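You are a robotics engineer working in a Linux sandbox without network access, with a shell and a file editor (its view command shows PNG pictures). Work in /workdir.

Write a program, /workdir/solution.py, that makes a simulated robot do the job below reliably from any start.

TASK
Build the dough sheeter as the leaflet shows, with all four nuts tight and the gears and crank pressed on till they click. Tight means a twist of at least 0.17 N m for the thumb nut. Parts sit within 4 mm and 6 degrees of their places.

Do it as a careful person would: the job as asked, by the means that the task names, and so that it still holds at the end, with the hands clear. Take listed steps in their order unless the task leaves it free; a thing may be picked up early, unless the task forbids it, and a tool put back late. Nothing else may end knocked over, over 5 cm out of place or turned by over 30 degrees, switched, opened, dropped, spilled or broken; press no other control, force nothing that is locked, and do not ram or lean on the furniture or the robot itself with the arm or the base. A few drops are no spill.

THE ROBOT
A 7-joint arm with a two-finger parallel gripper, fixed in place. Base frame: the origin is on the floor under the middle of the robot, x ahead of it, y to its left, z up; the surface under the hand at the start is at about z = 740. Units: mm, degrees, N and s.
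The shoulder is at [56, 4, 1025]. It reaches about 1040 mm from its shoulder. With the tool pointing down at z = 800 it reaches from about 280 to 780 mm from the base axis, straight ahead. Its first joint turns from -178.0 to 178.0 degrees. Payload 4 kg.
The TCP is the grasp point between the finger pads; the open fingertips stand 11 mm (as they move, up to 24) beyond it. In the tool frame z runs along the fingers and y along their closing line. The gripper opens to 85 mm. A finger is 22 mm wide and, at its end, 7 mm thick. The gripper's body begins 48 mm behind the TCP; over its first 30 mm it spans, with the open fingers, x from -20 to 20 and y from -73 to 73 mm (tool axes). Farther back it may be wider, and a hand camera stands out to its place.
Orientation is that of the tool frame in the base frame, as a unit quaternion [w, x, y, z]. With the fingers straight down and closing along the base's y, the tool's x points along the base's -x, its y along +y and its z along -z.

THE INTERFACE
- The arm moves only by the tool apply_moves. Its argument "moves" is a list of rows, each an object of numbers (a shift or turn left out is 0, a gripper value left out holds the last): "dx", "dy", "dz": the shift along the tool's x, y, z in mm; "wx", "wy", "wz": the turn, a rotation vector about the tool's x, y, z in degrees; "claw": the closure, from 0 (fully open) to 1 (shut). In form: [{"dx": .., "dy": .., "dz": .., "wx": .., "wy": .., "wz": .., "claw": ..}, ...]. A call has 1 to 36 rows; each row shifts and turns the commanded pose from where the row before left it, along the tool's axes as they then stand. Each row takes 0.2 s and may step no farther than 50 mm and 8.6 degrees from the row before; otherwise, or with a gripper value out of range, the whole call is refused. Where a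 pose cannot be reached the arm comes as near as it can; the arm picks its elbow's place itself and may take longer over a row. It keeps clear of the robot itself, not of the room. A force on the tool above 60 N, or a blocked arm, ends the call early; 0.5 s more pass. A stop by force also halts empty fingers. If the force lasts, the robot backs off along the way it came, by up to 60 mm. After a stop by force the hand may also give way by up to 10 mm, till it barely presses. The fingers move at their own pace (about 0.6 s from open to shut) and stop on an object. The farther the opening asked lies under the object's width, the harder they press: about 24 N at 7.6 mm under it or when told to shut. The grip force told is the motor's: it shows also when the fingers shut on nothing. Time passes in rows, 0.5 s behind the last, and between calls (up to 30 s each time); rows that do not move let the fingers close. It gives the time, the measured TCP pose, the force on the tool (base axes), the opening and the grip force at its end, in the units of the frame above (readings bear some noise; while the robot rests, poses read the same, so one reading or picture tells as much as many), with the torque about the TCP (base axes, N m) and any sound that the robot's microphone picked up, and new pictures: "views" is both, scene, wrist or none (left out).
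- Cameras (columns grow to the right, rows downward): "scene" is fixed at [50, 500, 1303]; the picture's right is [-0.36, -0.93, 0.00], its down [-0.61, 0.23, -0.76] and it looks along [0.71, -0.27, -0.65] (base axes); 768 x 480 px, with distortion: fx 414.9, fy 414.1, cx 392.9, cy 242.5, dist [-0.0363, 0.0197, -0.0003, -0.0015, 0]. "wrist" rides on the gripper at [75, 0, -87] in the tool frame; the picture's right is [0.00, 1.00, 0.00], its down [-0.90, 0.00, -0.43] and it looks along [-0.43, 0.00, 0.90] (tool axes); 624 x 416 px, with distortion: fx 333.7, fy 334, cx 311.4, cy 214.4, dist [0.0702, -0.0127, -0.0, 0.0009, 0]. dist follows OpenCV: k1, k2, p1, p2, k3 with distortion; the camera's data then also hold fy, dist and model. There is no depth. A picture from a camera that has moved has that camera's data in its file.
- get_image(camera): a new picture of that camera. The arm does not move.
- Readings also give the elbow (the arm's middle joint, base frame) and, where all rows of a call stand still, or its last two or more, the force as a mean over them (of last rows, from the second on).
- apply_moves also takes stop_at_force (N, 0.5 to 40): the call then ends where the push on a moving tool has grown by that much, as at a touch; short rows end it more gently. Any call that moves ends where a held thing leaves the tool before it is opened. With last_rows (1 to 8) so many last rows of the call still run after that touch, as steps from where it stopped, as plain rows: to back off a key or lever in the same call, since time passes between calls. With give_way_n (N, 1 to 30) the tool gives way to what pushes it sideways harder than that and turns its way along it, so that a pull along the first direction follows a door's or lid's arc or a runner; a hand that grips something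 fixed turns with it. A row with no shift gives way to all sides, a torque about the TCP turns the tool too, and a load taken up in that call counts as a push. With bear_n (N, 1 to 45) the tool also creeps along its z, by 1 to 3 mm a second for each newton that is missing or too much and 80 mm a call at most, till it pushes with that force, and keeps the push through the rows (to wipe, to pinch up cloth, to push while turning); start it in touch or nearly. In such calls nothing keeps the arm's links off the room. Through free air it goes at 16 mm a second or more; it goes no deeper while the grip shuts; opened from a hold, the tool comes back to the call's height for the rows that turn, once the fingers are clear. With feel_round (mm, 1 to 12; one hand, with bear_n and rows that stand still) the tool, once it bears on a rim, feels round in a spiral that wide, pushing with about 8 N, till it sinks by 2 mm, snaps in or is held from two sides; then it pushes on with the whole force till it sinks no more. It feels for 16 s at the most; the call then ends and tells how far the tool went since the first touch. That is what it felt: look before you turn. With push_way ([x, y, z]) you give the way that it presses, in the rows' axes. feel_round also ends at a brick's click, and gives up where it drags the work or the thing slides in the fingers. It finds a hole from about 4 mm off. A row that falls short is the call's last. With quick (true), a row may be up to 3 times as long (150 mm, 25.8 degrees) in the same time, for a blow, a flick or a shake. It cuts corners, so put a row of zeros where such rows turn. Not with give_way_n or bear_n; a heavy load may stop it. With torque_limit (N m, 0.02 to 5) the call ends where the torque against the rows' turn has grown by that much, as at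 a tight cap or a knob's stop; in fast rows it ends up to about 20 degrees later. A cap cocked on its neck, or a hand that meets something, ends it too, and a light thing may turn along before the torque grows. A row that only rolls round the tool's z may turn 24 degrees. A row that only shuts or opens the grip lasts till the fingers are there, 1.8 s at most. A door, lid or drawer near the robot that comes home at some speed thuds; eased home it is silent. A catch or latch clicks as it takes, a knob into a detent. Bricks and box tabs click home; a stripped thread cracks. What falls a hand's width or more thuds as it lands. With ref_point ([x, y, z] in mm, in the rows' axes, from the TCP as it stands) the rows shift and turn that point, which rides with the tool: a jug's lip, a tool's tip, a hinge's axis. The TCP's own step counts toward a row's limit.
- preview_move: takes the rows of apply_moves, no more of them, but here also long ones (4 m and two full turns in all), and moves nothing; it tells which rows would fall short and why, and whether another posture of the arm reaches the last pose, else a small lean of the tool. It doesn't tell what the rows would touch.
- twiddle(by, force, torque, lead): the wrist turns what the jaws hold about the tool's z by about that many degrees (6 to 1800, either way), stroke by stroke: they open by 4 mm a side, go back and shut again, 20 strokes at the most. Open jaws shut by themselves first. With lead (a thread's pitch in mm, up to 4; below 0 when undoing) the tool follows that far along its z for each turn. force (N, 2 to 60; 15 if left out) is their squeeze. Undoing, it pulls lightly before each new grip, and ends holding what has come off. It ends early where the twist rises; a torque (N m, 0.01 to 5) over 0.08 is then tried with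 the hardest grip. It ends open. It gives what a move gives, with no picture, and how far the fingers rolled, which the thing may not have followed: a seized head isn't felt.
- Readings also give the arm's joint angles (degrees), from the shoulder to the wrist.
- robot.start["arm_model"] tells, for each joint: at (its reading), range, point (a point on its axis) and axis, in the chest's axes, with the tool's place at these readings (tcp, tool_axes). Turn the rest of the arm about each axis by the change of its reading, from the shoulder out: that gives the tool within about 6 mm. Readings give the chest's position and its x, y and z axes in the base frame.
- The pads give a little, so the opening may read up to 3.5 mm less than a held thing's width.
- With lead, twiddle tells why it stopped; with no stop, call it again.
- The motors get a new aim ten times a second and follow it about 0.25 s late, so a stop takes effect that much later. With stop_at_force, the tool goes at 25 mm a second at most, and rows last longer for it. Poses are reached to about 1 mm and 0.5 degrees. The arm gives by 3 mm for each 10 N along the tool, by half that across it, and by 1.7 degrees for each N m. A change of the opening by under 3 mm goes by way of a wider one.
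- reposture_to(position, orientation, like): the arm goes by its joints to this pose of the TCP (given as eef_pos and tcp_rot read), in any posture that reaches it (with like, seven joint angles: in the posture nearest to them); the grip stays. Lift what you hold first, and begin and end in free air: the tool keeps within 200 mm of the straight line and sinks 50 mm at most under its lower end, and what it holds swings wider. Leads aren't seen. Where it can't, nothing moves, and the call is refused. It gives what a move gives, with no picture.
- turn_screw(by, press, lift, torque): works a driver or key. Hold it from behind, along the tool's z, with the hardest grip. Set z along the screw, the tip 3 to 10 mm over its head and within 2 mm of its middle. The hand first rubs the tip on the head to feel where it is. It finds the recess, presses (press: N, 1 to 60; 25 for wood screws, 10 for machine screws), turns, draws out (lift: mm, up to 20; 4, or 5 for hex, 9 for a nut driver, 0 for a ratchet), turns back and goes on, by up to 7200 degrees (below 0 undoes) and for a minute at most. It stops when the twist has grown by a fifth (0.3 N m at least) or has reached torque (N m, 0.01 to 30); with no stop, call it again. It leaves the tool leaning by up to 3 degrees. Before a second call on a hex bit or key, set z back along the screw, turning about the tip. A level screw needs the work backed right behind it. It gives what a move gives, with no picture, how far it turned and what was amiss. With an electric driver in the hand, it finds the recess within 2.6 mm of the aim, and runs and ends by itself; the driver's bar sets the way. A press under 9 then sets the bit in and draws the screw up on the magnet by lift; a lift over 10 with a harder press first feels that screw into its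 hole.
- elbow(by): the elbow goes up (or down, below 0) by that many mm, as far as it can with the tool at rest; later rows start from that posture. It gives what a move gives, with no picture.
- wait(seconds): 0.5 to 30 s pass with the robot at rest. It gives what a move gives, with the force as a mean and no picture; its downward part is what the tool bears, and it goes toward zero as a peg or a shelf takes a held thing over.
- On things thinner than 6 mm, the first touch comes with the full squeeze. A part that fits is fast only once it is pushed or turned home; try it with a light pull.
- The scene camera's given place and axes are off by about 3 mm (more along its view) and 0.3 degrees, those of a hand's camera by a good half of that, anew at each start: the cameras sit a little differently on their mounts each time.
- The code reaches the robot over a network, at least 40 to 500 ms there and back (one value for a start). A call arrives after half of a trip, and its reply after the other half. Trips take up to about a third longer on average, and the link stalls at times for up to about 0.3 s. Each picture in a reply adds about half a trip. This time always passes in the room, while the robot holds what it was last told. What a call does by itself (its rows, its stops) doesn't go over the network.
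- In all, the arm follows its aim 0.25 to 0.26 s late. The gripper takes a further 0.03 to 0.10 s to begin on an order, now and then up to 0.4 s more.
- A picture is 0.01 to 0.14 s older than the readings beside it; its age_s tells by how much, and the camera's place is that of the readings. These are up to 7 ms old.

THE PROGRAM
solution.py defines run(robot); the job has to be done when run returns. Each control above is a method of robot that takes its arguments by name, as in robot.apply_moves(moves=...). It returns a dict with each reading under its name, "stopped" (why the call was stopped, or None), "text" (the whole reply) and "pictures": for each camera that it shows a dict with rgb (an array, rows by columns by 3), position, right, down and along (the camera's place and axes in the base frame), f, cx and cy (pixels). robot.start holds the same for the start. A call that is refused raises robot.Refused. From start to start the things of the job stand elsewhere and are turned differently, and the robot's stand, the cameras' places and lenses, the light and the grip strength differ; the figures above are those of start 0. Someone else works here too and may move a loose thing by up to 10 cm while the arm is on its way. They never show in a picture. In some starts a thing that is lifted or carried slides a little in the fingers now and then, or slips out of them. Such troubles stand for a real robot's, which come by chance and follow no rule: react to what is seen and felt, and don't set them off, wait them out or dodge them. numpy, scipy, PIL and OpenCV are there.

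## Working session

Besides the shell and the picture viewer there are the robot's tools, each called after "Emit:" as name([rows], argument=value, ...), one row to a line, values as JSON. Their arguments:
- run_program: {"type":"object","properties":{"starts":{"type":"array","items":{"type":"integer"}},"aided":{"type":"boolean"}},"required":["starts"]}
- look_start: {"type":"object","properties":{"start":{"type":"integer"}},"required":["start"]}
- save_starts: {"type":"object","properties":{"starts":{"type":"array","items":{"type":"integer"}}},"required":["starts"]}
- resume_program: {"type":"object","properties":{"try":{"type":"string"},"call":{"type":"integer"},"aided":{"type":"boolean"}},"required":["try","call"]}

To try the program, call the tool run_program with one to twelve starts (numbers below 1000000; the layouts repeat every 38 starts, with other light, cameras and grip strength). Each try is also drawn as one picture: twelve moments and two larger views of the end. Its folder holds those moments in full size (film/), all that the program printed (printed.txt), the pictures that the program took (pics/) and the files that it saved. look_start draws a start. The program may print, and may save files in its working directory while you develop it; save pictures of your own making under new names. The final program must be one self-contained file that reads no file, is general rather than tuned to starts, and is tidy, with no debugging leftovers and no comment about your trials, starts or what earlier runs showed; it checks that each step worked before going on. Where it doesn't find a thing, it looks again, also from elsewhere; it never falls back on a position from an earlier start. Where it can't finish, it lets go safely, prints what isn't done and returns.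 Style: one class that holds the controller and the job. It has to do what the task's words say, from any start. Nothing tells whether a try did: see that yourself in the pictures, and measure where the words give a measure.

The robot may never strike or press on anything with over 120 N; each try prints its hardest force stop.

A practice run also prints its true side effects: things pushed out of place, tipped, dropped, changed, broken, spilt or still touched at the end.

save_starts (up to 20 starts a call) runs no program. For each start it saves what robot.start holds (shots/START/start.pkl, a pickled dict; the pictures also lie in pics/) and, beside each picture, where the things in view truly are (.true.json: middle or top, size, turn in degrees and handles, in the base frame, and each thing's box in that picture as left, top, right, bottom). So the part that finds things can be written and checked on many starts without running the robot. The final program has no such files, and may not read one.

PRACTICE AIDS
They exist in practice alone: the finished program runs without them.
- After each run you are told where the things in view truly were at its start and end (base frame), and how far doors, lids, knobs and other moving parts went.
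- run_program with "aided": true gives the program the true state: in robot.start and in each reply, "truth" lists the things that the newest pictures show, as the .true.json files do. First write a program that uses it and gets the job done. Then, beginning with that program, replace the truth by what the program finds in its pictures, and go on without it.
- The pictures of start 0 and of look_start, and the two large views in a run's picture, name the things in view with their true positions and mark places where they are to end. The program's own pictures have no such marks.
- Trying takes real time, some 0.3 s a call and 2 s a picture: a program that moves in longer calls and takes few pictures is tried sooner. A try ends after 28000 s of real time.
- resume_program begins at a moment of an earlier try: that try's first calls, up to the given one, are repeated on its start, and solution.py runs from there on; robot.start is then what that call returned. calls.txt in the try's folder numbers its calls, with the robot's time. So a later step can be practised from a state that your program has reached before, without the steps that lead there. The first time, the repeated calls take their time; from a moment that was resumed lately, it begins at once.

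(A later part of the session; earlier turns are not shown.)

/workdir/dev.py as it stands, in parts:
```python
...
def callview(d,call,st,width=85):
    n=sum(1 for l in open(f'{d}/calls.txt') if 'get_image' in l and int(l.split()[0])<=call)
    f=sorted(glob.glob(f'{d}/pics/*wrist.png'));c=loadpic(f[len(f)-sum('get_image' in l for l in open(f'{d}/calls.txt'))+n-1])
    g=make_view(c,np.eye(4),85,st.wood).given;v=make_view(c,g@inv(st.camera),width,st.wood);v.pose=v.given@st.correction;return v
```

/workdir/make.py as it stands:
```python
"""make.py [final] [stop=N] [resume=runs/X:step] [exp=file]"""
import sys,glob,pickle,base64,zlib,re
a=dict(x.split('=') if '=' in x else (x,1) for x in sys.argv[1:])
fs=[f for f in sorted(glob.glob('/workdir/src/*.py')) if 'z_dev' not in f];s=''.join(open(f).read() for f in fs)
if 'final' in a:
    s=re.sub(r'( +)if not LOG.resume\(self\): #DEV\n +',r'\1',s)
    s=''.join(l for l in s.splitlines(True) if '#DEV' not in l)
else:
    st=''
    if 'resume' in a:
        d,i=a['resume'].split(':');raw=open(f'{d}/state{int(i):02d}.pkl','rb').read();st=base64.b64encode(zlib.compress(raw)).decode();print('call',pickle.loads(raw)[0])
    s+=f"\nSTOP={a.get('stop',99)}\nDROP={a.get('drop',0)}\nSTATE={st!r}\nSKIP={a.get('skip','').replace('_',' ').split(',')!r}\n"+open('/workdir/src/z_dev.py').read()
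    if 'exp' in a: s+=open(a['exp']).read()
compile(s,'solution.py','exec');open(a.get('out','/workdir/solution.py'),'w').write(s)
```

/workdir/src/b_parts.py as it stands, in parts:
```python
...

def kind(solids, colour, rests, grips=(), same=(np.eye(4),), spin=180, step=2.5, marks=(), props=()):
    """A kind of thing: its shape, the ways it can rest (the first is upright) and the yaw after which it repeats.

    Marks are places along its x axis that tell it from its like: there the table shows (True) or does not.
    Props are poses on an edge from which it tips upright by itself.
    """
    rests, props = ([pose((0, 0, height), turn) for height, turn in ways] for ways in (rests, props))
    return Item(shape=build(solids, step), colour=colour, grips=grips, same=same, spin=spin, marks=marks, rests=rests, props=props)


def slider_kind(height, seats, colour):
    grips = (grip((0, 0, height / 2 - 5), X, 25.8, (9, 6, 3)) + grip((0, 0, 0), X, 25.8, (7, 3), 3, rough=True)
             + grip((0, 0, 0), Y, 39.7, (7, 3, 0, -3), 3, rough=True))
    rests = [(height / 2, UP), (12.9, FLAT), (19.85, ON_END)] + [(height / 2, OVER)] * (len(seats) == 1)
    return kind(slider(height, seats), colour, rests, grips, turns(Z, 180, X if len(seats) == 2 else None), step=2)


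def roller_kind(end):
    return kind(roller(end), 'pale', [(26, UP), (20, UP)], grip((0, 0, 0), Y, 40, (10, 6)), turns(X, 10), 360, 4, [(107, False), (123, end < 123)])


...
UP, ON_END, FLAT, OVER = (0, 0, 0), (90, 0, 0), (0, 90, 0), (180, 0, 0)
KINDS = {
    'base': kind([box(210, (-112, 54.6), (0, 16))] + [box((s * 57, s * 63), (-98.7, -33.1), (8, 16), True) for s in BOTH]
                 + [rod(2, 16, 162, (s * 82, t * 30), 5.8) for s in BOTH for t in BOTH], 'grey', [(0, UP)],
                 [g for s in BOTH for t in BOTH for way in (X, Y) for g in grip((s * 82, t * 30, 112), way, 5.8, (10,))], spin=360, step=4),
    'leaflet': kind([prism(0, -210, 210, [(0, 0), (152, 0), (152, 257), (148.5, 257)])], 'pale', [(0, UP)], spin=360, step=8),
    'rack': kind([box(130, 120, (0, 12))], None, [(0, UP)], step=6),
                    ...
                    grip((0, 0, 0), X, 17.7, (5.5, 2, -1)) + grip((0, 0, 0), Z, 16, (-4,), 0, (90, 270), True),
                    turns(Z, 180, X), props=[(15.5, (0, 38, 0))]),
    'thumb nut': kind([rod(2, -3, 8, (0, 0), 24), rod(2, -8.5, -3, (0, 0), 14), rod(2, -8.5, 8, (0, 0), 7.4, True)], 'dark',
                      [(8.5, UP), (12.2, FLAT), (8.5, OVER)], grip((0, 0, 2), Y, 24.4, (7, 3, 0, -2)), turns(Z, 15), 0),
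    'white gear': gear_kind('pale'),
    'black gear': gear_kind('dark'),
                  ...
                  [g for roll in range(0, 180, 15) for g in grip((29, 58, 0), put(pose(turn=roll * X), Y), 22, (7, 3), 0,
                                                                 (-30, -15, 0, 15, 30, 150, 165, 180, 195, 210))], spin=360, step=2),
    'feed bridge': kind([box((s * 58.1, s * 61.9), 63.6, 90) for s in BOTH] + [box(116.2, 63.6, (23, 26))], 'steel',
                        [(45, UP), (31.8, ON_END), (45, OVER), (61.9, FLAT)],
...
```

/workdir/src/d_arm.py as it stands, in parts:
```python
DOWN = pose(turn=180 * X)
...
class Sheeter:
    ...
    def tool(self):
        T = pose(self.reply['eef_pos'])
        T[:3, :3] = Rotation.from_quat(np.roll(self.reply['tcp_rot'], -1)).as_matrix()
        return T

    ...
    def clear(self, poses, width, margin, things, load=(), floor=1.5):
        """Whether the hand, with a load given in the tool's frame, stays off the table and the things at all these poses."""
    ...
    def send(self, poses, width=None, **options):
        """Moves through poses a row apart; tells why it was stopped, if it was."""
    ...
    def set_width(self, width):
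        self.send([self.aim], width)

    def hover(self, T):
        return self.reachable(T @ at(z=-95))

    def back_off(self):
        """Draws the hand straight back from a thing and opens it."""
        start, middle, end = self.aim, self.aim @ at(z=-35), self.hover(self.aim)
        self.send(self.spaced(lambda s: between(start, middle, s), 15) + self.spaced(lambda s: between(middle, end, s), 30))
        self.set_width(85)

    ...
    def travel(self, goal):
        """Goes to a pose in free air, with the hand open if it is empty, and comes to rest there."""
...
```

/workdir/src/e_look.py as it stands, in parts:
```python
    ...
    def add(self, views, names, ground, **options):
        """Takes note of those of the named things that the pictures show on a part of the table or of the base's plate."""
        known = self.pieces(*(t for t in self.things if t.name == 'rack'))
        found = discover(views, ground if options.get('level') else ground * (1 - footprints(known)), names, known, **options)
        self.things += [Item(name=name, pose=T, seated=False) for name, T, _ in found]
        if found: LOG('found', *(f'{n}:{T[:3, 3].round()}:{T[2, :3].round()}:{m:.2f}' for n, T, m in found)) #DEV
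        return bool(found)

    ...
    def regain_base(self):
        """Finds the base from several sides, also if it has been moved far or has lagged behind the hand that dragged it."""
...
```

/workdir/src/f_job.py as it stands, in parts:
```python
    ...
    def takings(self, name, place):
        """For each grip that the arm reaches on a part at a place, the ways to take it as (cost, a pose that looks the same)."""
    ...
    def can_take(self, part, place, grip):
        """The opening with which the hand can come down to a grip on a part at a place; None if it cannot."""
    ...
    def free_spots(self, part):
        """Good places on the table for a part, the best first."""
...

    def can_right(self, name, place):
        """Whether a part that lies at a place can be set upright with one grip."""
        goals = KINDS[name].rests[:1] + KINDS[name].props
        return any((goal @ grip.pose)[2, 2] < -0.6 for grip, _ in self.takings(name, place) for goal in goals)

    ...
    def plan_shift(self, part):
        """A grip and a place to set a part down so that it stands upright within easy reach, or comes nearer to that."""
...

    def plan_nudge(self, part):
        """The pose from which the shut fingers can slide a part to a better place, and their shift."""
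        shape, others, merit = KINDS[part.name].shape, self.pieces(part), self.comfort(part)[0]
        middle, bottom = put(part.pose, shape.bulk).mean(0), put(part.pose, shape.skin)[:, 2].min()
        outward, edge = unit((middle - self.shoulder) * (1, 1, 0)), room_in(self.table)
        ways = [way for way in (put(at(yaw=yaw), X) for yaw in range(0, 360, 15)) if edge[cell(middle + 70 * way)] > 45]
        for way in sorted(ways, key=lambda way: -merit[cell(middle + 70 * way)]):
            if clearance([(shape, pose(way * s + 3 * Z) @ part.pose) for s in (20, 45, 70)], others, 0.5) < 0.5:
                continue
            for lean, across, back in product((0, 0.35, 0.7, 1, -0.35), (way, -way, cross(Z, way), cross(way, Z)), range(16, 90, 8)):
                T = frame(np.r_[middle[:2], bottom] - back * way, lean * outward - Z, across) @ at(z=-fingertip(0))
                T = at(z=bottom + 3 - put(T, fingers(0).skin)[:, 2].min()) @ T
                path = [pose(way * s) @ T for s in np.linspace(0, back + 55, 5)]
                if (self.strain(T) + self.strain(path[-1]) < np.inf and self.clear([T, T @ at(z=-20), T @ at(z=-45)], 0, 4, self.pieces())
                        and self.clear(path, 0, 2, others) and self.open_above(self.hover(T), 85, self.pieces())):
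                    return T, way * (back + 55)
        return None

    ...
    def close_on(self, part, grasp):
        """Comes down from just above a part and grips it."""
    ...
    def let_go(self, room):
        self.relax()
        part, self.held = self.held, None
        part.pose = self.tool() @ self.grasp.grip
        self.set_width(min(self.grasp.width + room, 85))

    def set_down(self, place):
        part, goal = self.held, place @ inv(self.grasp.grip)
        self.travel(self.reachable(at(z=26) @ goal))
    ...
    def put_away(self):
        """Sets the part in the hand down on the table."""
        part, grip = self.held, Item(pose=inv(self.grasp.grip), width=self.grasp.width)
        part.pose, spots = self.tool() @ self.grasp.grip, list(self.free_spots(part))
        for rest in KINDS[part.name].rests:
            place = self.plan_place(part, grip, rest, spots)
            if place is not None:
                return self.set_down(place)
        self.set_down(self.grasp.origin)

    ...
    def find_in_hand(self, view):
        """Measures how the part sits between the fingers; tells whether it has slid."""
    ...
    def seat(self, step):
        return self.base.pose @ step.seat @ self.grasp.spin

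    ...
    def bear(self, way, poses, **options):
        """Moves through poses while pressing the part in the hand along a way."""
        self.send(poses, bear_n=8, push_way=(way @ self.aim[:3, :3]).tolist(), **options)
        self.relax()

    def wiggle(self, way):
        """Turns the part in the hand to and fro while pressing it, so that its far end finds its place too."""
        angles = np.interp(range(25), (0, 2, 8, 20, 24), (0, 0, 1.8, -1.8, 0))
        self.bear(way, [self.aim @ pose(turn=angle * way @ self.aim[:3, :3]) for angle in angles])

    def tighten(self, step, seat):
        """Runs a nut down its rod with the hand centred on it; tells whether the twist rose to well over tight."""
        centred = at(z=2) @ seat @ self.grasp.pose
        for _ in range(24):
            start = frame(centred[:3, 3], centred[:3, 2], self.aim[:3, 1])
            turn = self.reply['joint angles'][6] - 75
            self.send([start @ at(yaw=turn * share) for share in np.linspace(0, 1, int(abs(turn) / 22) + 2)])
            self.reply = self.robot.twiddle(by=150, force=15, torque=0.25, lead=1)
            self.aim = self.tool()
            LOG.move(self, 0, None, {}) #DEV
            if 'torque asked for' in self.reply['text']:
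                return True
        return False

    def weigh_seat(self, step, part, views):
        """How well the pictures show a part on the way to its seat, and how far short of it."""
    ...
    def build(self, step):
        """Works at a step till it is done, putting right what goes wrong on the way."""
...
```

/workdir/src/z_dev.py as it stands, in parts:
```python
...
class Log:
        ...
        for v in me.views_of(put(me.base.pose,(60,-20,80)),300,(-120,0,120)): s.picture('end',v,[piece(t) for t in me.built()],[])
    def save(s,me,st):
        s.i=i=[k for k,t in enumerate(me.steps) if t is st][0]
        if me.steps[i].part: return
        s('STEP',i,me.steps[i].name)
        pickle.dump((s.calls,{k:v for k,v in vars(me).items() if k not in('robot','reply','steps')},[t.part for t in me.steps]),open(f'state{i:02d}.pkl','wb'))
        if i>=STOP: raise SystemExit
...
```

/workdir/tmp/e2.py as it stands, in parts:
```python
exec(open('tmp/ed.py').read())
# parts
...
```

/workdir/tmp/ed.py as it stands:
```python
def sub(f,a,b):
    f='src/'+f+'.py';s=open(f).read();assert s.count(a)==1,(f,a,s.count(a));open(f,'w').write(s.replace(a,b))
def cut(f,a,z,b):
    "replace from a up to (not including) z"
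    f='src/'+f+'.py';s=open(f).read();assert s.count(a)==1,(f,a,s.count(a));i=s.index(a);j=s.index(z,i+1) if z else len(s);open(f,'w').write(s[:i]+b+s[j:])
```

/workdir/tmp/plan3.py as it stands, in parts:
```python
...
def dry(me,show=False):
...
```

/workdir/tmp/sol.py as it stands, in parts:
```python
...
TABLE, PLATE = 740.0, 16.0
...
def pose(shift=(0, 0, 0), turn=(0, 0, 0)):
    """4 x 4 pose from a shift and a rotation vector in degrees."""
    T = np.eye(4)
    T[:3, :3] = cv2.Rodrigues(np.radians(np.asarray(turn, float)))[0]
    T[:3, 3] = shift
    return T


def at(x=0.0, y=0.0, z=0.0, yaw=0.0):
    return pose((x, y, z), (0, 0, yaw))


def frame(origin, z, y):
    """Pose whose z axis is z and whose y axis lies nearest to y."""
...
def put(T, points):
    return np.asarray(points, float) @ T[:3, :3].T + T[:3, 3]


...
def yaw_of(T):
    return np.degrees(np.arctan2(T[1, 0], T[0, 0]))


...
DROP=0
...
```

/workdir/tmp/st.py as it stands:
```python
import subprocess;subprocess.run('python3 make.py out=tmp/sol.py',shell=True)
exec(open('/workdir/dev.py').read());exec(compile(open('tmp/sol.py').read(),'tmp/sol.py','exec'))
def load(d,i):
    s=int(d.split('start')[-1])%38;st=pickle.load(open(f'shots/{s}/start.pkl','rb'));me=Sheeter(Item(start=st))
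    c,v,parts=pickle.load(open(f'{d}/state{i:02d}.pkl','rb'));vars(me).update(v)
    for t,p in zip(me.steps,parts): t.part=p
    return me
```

```bash
cd /workdir && export OMP_NUM_THREADS=1 && python3 - <<'EOF'
exec(open('tmp/ed.py').read())
sub('b_parts','props=[(15.5, (0, 38, 0))]','props=[(17, (0, 38, 0))]')
EOF
cat > tmp/t3.py <<'EOF'
exec(open('tmp/st.py').read())
# can every kind be righted from every rest?
me=load('runs/018_start47',10);keep=[t for t in me.things if t.seated or not KINDS[t.name].grips]
for name,kind in KINDS.items():
    if not kind.grips or name=='base': continue
    for i,rest in enumerate(kind.rests):
        if i==0: continue
        out=[]
        for x,y,yaw in ((439,448,30),(330,-250,100)):
            p=Item(name=name,pose=at(x,y,740,yaw)@rest,seated=False);me.things=keep+[p];seq=[];t0=time.time()
            for k in range(3):
                g=me.plan_shift(p)
                if g is None: seq.append('NONE');break
                j=[n for n,r in enumerate(kind.rests+kind.props) if np.allclose(r[2,:3],g.place[2,:3],atol=1e-3)][0]
                seq.append(f'{j}(lean {np.degrees(np.arccos(-(p.pose@g.same@g.pose)[2,2])):.0f}>{np.degrees(np.arccos(-(g.place@g.pose)[2,2])):.0f})');p.pose=g.place
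                if j==0 or j>=len(kind.rests): break
            out.append(' '.join(seq)+f' {time.time()-t0:.0f}s')
        print(name,i,out,flush=True)
EOF
(timeout 400 python3 tmp/t3.py > tmp/t3.out 2>&1 &) ; cat > tmp/t4.py <<'EOF'
exec(open('tmp/st.py').read())
class L:
    def __call__(s,*a): print('   ',*a)
    def picture(s,*a): pass
LOG=L()
# bridge in hand and seated check
for s in (3,74,7,5,75,10):
    d=f'runs/018_start{s}';me=load(d,19);f=sorted(glob.glob(d+'/d*_19_hand.pkl'))[0 if s!=75 else -1];c,v,r=pickle.load(open(f,'rb'));vars(me).update(v);me.reply=r
    print(s);view=callview(d,c,me,r['gripper_width']);print('  slid',me.find_in_hand(view))
    ch=glob.glob(d+'/v*_19_check.jpg')
    if ch:
        c=int(os.path.basename(ch[0])[1:4]);p=me.held;me.held=None;p.pose=me.seat(me.steps[19]);print('  seat',me.weigh_seat(me.steps[19],p,[callview(d,c,me)]))
EOF
python3 tmp/t4.py
```

```text
3
    in hand [-0.24  0.19  0.03] [-0.45  0.09  0.43] found 0.46
      wide [-0.62  0.38  0.79] [-1.3  -0.21  0.23] found 0.61 merit 0.60
      wide [-0.74  0.39  1.1 ] [-1.2  -0.29  0.29] found 0.61 merit 0.60
  slid True
74
    in hand [-0.17  0.38  0.07] [ 1.24 -0.05 -0.11] found 0.57
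      wide [-0.55  0.32  1.29] [ 0.83 -0.53 -0.32] found 0.61 merit 0.58
      wide [-0.61  0.31  1.4 ] [ 0.79 -0.55 -0.34] found 0.62 merit 0.58
  slid False
    check feed bridge -0.5 found 0.43 0.43 of 206
    tilted [ 0.64 -2.81  2.76] [-8.06 -4.7  -0.27] 0.6732122241535127
  seat (np.float64(0.6732122241535127), np.float64(7.204380279017014))
7
    in hand [-0.67 -0.16  0.09] [-0.97 -0.01  0.09] found 0.68
      wide [-1.27 -0.1   0.86] [-0.85 -0.03  0.31] found 0.72 merit 0.71
      wide [-1.29 -0.1   0.91] [-0.84 -0.03  0.32] found 0.72 merit 0.72
  slid False
    check feed bridge -1.1 found 0.81 0.81 of 196
  seat (np.float64(0.8082741457780522), np.float64(-1.1395845178412338))
5
    in hand [-0.47 -0.05 -0.  ] [-0.36 -0.08  0.09] found 0.63
      wide [-0.86 -0.07  1.18] [-0.3  -1.13  0.23] found 0.64 merit 0.61
      wide [-0.9  -0.07  1.28] [-0.27 -1.16  0.25] found 0.64 merit 0.60
  slid False
    check feed bridge -1.2 found 0.78 0.78 of 193
  seat (np.float64(0.779686225473261), np.float64(-1.1675742127050455))
75
    in hand [-0.01  0.2  -0.01] [ 0.01 -0.02 -0.02] found 0.73
      wide [ 0.08  0.17 -0.3 ] [ 0.1  -0.04 -0.02] found 0.73 merit 0.72
      wide [ 0.08  0.17 -0.3 ] [ 0.1  -0.04 -0.02] found 0.73 merit 0.72
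  slid False
    check feed bridge -1.6 found 0.78 0.78 of 193
  seat (np.float64(0.7774409070712845), np.float64(-1.6074662618631557))
10
    in hand [ 0.14 -0.52  0.05] [-1.19  0.03  0.02] found 0.66
      wide [-0.09 -0.51  0.76] [-0.84 -0.05  0.13] found 0.71 merit 0.66
      wide [-0.1  -0.5   0.78] [-0.83 -0.05  0.13] found 0.72 merit 0.66
  slid False
    check feed bridge -1.4 found 0.75 0.75 of 194
  seat (np.float64(0.7548596074900519), np.float64(-1.4077503936452933))
```

```bash
cd /workdir && python3 - <<'EOF'
exec(open('tmp/ed.py').read())
cut('f_job','    def wiggle(self','    def tighten','''    def wiggle(self, way):
        """Moves the part in the hand round in small circles, turning it to and fro and pressing it, so that a corner that rests on a rim slips in."""
        axes = frame(self.aim[:3, 3], way, self.aim[:3, 1])
        turns = [(np.interp(row, (1, 5, 31, 35), (0, 1, 1, 0)), row * np.pi / 7) for row in range(36)]
        moves = [at(3 * size * np.cos(phase), 3 * size * np.sin(phase), 0, 1.8 * size * np.sin(0.6 * phase)) for size, phase in turns]
        self.bear(way, [axes @ move @ inv(axes) @ self.aim for move in moves])

''')
EOF
sleep 45; cat tmp/t3.out
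```

```text
cheek 1 ['1(lean 0>0) 0(lean 40>50) 2s', '1(lean 0>0) 0(lean 40>50) 2s']
cheek 2 ['0(lean 40>50) 0s', '0(lean 40>50) 0s']
cheek 3 ['2(lean 40>50) 0(lean 40>50) 1s', '1(lean 50>40) 0(lean 40>50) 1s']
bronze bearing 1 ['1(lean 0>0) 0(lean 40>50) 1s', '1(lean 0>0) 0(lean 40>50) 1s']
bronze bearing 2 ['0(lean 40>50) 0s', '0(lean 40>50) 0s']
```

```bash
cd /workdir && sleep 20; cat tmp/t3.out; ps aux | grep t3.py | head -3
```

```text
cheek 1 ['1(lean 0>0) 0(lean 40>50) 2s', '1(lean 0>0) 0(lean 40>50) 2s']
cheek 2 ['0(lean 40>50) 0s', '0(lean 40>50) 0s']
cheek 3 ['2(lean 40>50) 0(lean 40>50) 1s', '1(lean 50>40) 0(lean 40>50) 1s']
bronze bearing 1 ['1(lean 0>0) 0(lean 40>50) 1s', '1(lean 0>0) 0(lean 40>50) 1s']
bronze bearing 2 ['0(lean 40>50) 0s', '0(lean 40>50) 0s']
agent     6349  0.0  0.0   7696  3204 ?        S    07:39   0:00 timeout 400 python3 tmp/t3.py
agent     6389  0.0  0.0   4320  2672 ?        S    07:40   0:00 grep t3.py
```

```bash
cd /workdir && pkill -f tmp/t3.py; export OMP_NUM_THREADS=1; cat > tmp/t5.py <<'EOF'
exec(open('tmp/st.py').read())
me=load('runs/018_start47',10);keep=[t for t in me.things if t.seated or not KINDS[t.name].grips]
name='bronze bearing';kind=KINDS[name];p=Item(name=name,pose=at(439,448,740,30)@kind.rests[3],seated=False);me.things=keep+[p]
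t0=time.time();tk=list(me.takings(p.name,p.pose));print(len(tk),time.time()-t0);spots=list(me.free_spots(p));print(spots)
for i,rest in enumerate(kind.rests):
    fit_=[(g,w) for g,w in tk if (rest@g.pose)[2,2]<-0.6 and me.clear([at(z=TABLE)@rest@g.pose],g.width+9,1,[])]
    print(i,len(fit_),[(g.width,round(np.degrees(np.arccos(-(rest@g.pose)[2,2]))),[me.can_take(p,T,g) for _,T in w]) for g,w in fit_[:8]])
    t0=time.time();print('  can_right',[int(me.can_right(name,at(*spots[0],y)@rest)) for y in range(0,360,20)],time.time()-t0)
EOF
timeout 120 python3 tmp/t5.py
```

```text
166 0.14076852798461914
[array([420., 428., 740.]), array([352., 472., 740.]), array([336., 392., 740.]), array([484., 380., 740.])]
0 0 []
  can_right [1, 1, 1, 1, 1, 1, 1, 1, 1, 1, 1, 1, 1, 1, 1, 1, 1, 1] 0.02302241325378418
1 0 []
  can_right [1, 0, 0, 0, 0, 1, 1, 1, 1, 1, 0, 0, 0, 0, 1, 1, 1, 1] 0.8914105892181396
2 20 [(25.8, 50, [None, None]), (25.8, 50, [None, None]), (25.8, 50, [None, None]), (25.8, 50, [None, None]), (25.8, 50, [None, None]), (25.8, 50, [None, None]), (25.8, 40, [None, None]), (25.8, 40, [None, None])]
  can_right [1, 1, 1, 1, 1, 0, 0, 0, 0, 0, 1, 1, 1, 1, 1, 0, 0, 0] 0.7073078155517578
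3 70 [(25.8, 0, [41.8, 41.8]), (25.8, 0, [41.8, 41.8]), (25.8, 30, [41.8, 41.8]), (25.8, 30, [41.8, 41.8]), (25.8, 20, [41.8, 41.8]), (25.8, 20, [41.8, 41.8]), (25.8, 10, [None, None]), (25.8, 10, [41.8, 41.8])]
  can_right [0, 0, 0, 0, 0, 0, 0, 0, 0, 0, 0, 0, 0, 0, 0, 0, 0, 0] 2.9258909225463867
```

```bash
cd /workdir && export OMP_NUM_THREADS=1 && cat > tmp/e3.py <<'EOF'
exec(open('tmp/ed.py').read())
cut('b_parts','def kind(solids','def slider_kind','''def kind(solids, colour, rests, grips=(), same=(np.eye(4),), spin=180, step=2.5, marks=(), props=(), good=1):
    """A kind of thing: its shape, the ways it can rest and the yaw after which it repeats.

    It can be mounted from the first `good` rests. Props are poses on an edge from which it tips into the first by itself.
    The ladder ranks the ways to set it on the table by the quarter turns that they leave to do.
    Marks are places along its x axis that tell it from its like: there the table shows (True) or does not.
    """
    shape = build(solids, step)
    rests, props = ([pose((0, 0, height), turn) for height, turn in ways] for ways in (rests, props))
    ladder = [(0 if i < good else 1 + (rest[2, 2] < -0.5), rest) for i, rest in enumerate(rests) if put(rest, shape.skin)[:, 2].min() < 2]
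    ladder[1:1] = [(0, prop) for prop in props]
    return Item(shape=shape, colour=colour, grips=grips, same=same, spin=spin, marks=marks, rests=rests, ladder=ladder)


''')
sub('b_parts',"grip((0, 0, 0), X, 25.8, (7, 3), 3, rough=True)","grip((0, 0, 0), X, 25.8, (7, 3, 0, -3), 3, rough=True)")
sub('b_parts',"[(107, False), (123, end < 123)])","[(107, False), (123, end < 123)], good=2)")
sub('b_parts',"spin=360, step=2),\n    'feed","spin=360, step=2, good=2),\n    'feed")
cut('f_job','    def can_right(self','    def plan_nudge','''    def regrips(self, part, place, ladder):
        """Grips that can take a part from a place and set it down as on a rung of the ladder, each with its rung."""
        takings = list(self.takings(part.name, place))
        for rank, rest in ladder:
            fitting = [(grip, ways) for grip, ways in takings
                       if (rest @ grip.pose)[2, 2] < -0.6 and self.clear([at(z=TABLE) @ rest @ grip.pose], grip.width + 9, 1, [])]
            options = [(grip.cost + cost + 3 * (rest @ grip.pose)[2, 2], grip, T) for grip, ways in fitting for cost, T in ways]
            for _, grip, T in sorted(options, key=lambda option: option[0]):
                opening = self.can_take(part, T, grip)
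                if opening:
                    yield Item(**vars(grip), opening=opening, same=inv(place) @ T), (rank, rest)

    def plan_place(self, part, grip, rung, spots, dead_ends):
        """A place at one of the spots where the hand can set a part down as on a rung, and from where it can go on to a better one."""
        rank, rest = rung
        better = [other for other in KINDS[part.name].ladder if other[0] < rank]
        for spot in spots:
            places = [(self.strain(T @ grip.pose), T) for T in (at(*spot, yaw) @ rest for yaw in range(0, 360, 20))]
            for strain, place in sorted(places, key=lambda option: option[0]):
                if strain < np.inf and place.tobytes() not in dead_ends and self.can_take(part, place, grip):
                    if not better or any(self.regrips(part, place, better)):
                        return place
                    dead_ends.add(place.tobytes())
        return None

    def plan_shift(self, part):
        """A grip and a place to set a part down so that it stands upright within easy reach, or comes nearer to that."""
        spots, dead_ends = list(self.free_spots(part)), set()
        for grasp, rung in self.regrips(part, part.pose, KINDS[part.name].ladder):
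            grasp.place = self.plan_place(part, grasp, rung, spots, dead_ends)
            if grasp.place is not None:
                return grasp
        return None

''')
sub('f_job','''        part.pose, spots = self.tool() @ self.grasp.grip, list(self.free_spots(part))
        for rest in KINDS[part.name].rests:
            place = self.plan_place(part, grip, rest, spots)
''','''        part.pose = self.tool() @ self.grasp.grip
        spots = list(self.free_spots(part))
        for rung in KINDS[part.name].ladder:
            place = self.plan_place(part, grip, rung, spots, set()) if (rung[1] @ grip.pose)[2, 2] < -0.55 else None
''')
EOF
python3 tmp/e3.py && sed -i 's/kind.rests+kind.props/[r for _,r in kind.ladder]/; s/if j==0 or j>=len(kind.rests): break/if kind.ladder[j][0]==0: break/; s/range(3)/range(4)/' tmp/t3.py && timeout 500 python3 tmp/t3.py
```

```text
cheek 1 ['1(lean 0>0) 0(lean 40>50) 2s', '1(lean 0>0) 0(lean 40>50) 2s']
cheek 2 ['0(lean 40>50) 0s', '0(lean 40>50) 0s']
cheek 3 ['2(lean 40>50) 0(lean 40>50) 1s', '1(lean 50>40) 0(lean 40>50) 1s']
bronze bearing 1 ['1(lean 0>0) 0(lean 40>50) 1s', '1(lean 0>0) 0(lean 40>50) 1s']
bronze bearing 2 ['0(lean 40>50) 0s', '0(lean 40>50) 0s']
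bronze bearing 3 ['2(lean 40>50) 0(lean 40>50) 1s', '1(lean 40>50) 0(lean 40>50) 1s']
gap block 1 ['1(lean 0>0) 0(lean 40>50) 1s', '0(lean 40>50) 0s']
gap block 2 ['0(lean 40>50) 0s', '0(lean 40>50) 0s']
top bearing 1 ['1(lean 0>0) 0(lean 40>50) 1s', '1(lean 0>0) 0(lean 40>50) 1s']
top bearing 2 ['0(lean 40>50) 0s', '0(lean 40>50) 0s']
top bearing 3 ['2(lean 40>50) 0(lean 40>50) 1s', '1(lean 40>50) 0(lean 40>50) 1s']
white roller 1 ['0(lean 0>0) 0s', '0(lean 0>0) 0s']
steel roller 1 ['0(lean 0>0) 0s', '0(lean 0>0) 0s']
cap bar 1 ['1(lean 0>52) 0s', '1(lean 0>52) 0s']
thumb nut 1 ['1(lean 0>0) 0(lean 42>50) 3s', '0(lean 42>50) 0s']
thumb nut 2 ['NONE 87s', 'NONE 90s']
white gear 1 ['0(lean 40>50) 2s', '0(lean 40>50) 2s']
black gear 1 ['0(lean 40>50) 2s', '0(lean 40>50) 2s']
crank 1 ['1(lean 0>0) 0s', '1(lean 0>0) 0s']
feed bridge 1 ['0(lean 40>50) 1s', '0(lean 40>50) 0s']
feed bridge 2 ['1(lean 40>50) 0(lean 40>50) 2s', '1(lean 40>50) 0(lean 40>50) 1s']
feed bridge 3 ['2(lean 40>50) 2(lean 0>0) 2(lean 0>0) 2(lean 0>0) 3s', '2(lean 40>50) 1(lean 40>50) 0(lean 40>50) 2s']
```

```bash
cd /workdir && export OMP_NUM_THREADS=1 && cat > tmp/e4.py <<'EOF'
exec(open('tmp/ed.py').read())
sub('b_parts',"    ladder[1:1] = [(0, prop) for prop in props]\n","    ladder = sorted(ladder + [(0, prop) for prop in props], key=lambda rung: rung[0])\n")
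sub('b_parts',"(8.5, OVER)], grip((0, 0, 2), Y, 24.4, (7, 3, 0, -2)), turns(Z, 15), 0),","(8.5, OVER)],\n                      grip((0, 0, 2), Y, 24.4, (7, 3, 0, -2)) + grip((0, 0, -3), Y, 24.4, (3.3,), 3, rough=True), turns(Z, 15), 0),")
EOF
python3 tmp/e4.py && sed -i "s/if not kind.grips or name=='base': continue/if name not in ('thumb nut','feed bridge','cap bar'): continue/" tmp/t3.py && (timeout 300 python3 tmp/t3.py &
cat > tmp/t6.py <<'EOF'
exec(open('tmp/st.py').read())
exec(open('tmp/plan3.py').read().split("if __name__")[0].split('\n',1)[1])
for d,i in (('runs/018_start58',16),('runs/018_start6',16),('runs/018_start14',16)):
    me=load(d,i);print(d,dry(me),flush=True)
    me=load(d,i);print('  ',[(m.grip.pose[:3,3].round(1) if m else None) for m in map(me.mounting,me.steps[16:18])],flush=True)
EOF
timeout 500 python3 tmp/t6.py; wait)
```

```text
cap bar 1 ['1(lean 0>52) 0s', '1(lean 0>52) 0s']
thumb nut 1 ['1(lean 0>0) 0(lean 42>50) 5s', '0(lean 42>50) 1s']
thumb nut 2 ['1(lean 40>50) 0(lean 40>50) 3s', '1(lean 40>50) 0(lean 40>50) 2s']
feed bridge 1 ['0(lean 40>50) 1s', '0(lean 40>50) 1s']
feed bridge 2 ['1(lean 40>50) 0(lean 40>50) 2s', '1(lean 40>50) 0(lean 40>50) 1s']
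feed bridge 3 ['2(lean 0>0) 0(lean 40>50) 1s', '2(lean 0>0) 0(lean 40>50) 1s']
runs/018_start58 [drag [132.   5.   0.] by cap bar [-82.  -0. 152.]] white gear 66s
   [None, None]
runs/018_start6 
   [array([ 8.2,  0. , 12.7]), array([7.7, 0. , 9.7])]
runs/018_start14 
   [array([ 9.5,  0. , 19.6]), array([7.7, 0. , 9.7])]
```

```bash
cd /workdir && python3 - <<'EOF'
exec(open('tmp/ed.py').read())
sub('z_dev',"    def save(s,me,st):","""        if DROP:
            for st in me.steps[12:13]:
                p=st.part;g=Item(pose=at(z=20)@DOWN,width=24.4,opening=34)
                T=min((p.pose@at(yaw=a) for a in range(0,360,30)),key=lambda T:me.strain(T@g.pose));me.travel(me.hover(T@g.pose));me.close_on(Item(name=p.name,pose=T),g);me.held=None;A=me.aim
                for a in (0,.5,1,1.5,2,3,4,0,-1,-2,-3,-4,-6,-9):
                    me.send([A@at(yaw=a)]*3);s('NUT',a,round(yaw_of(inv(A)@me.tool()),2),me.reply['moment'][2])
                me.set_width(34);me.back_off()
    def save(s,me,st):""")
EOF
python3 make.py drop=0.25 skip=13,14,15
```

```text
(no output)
```

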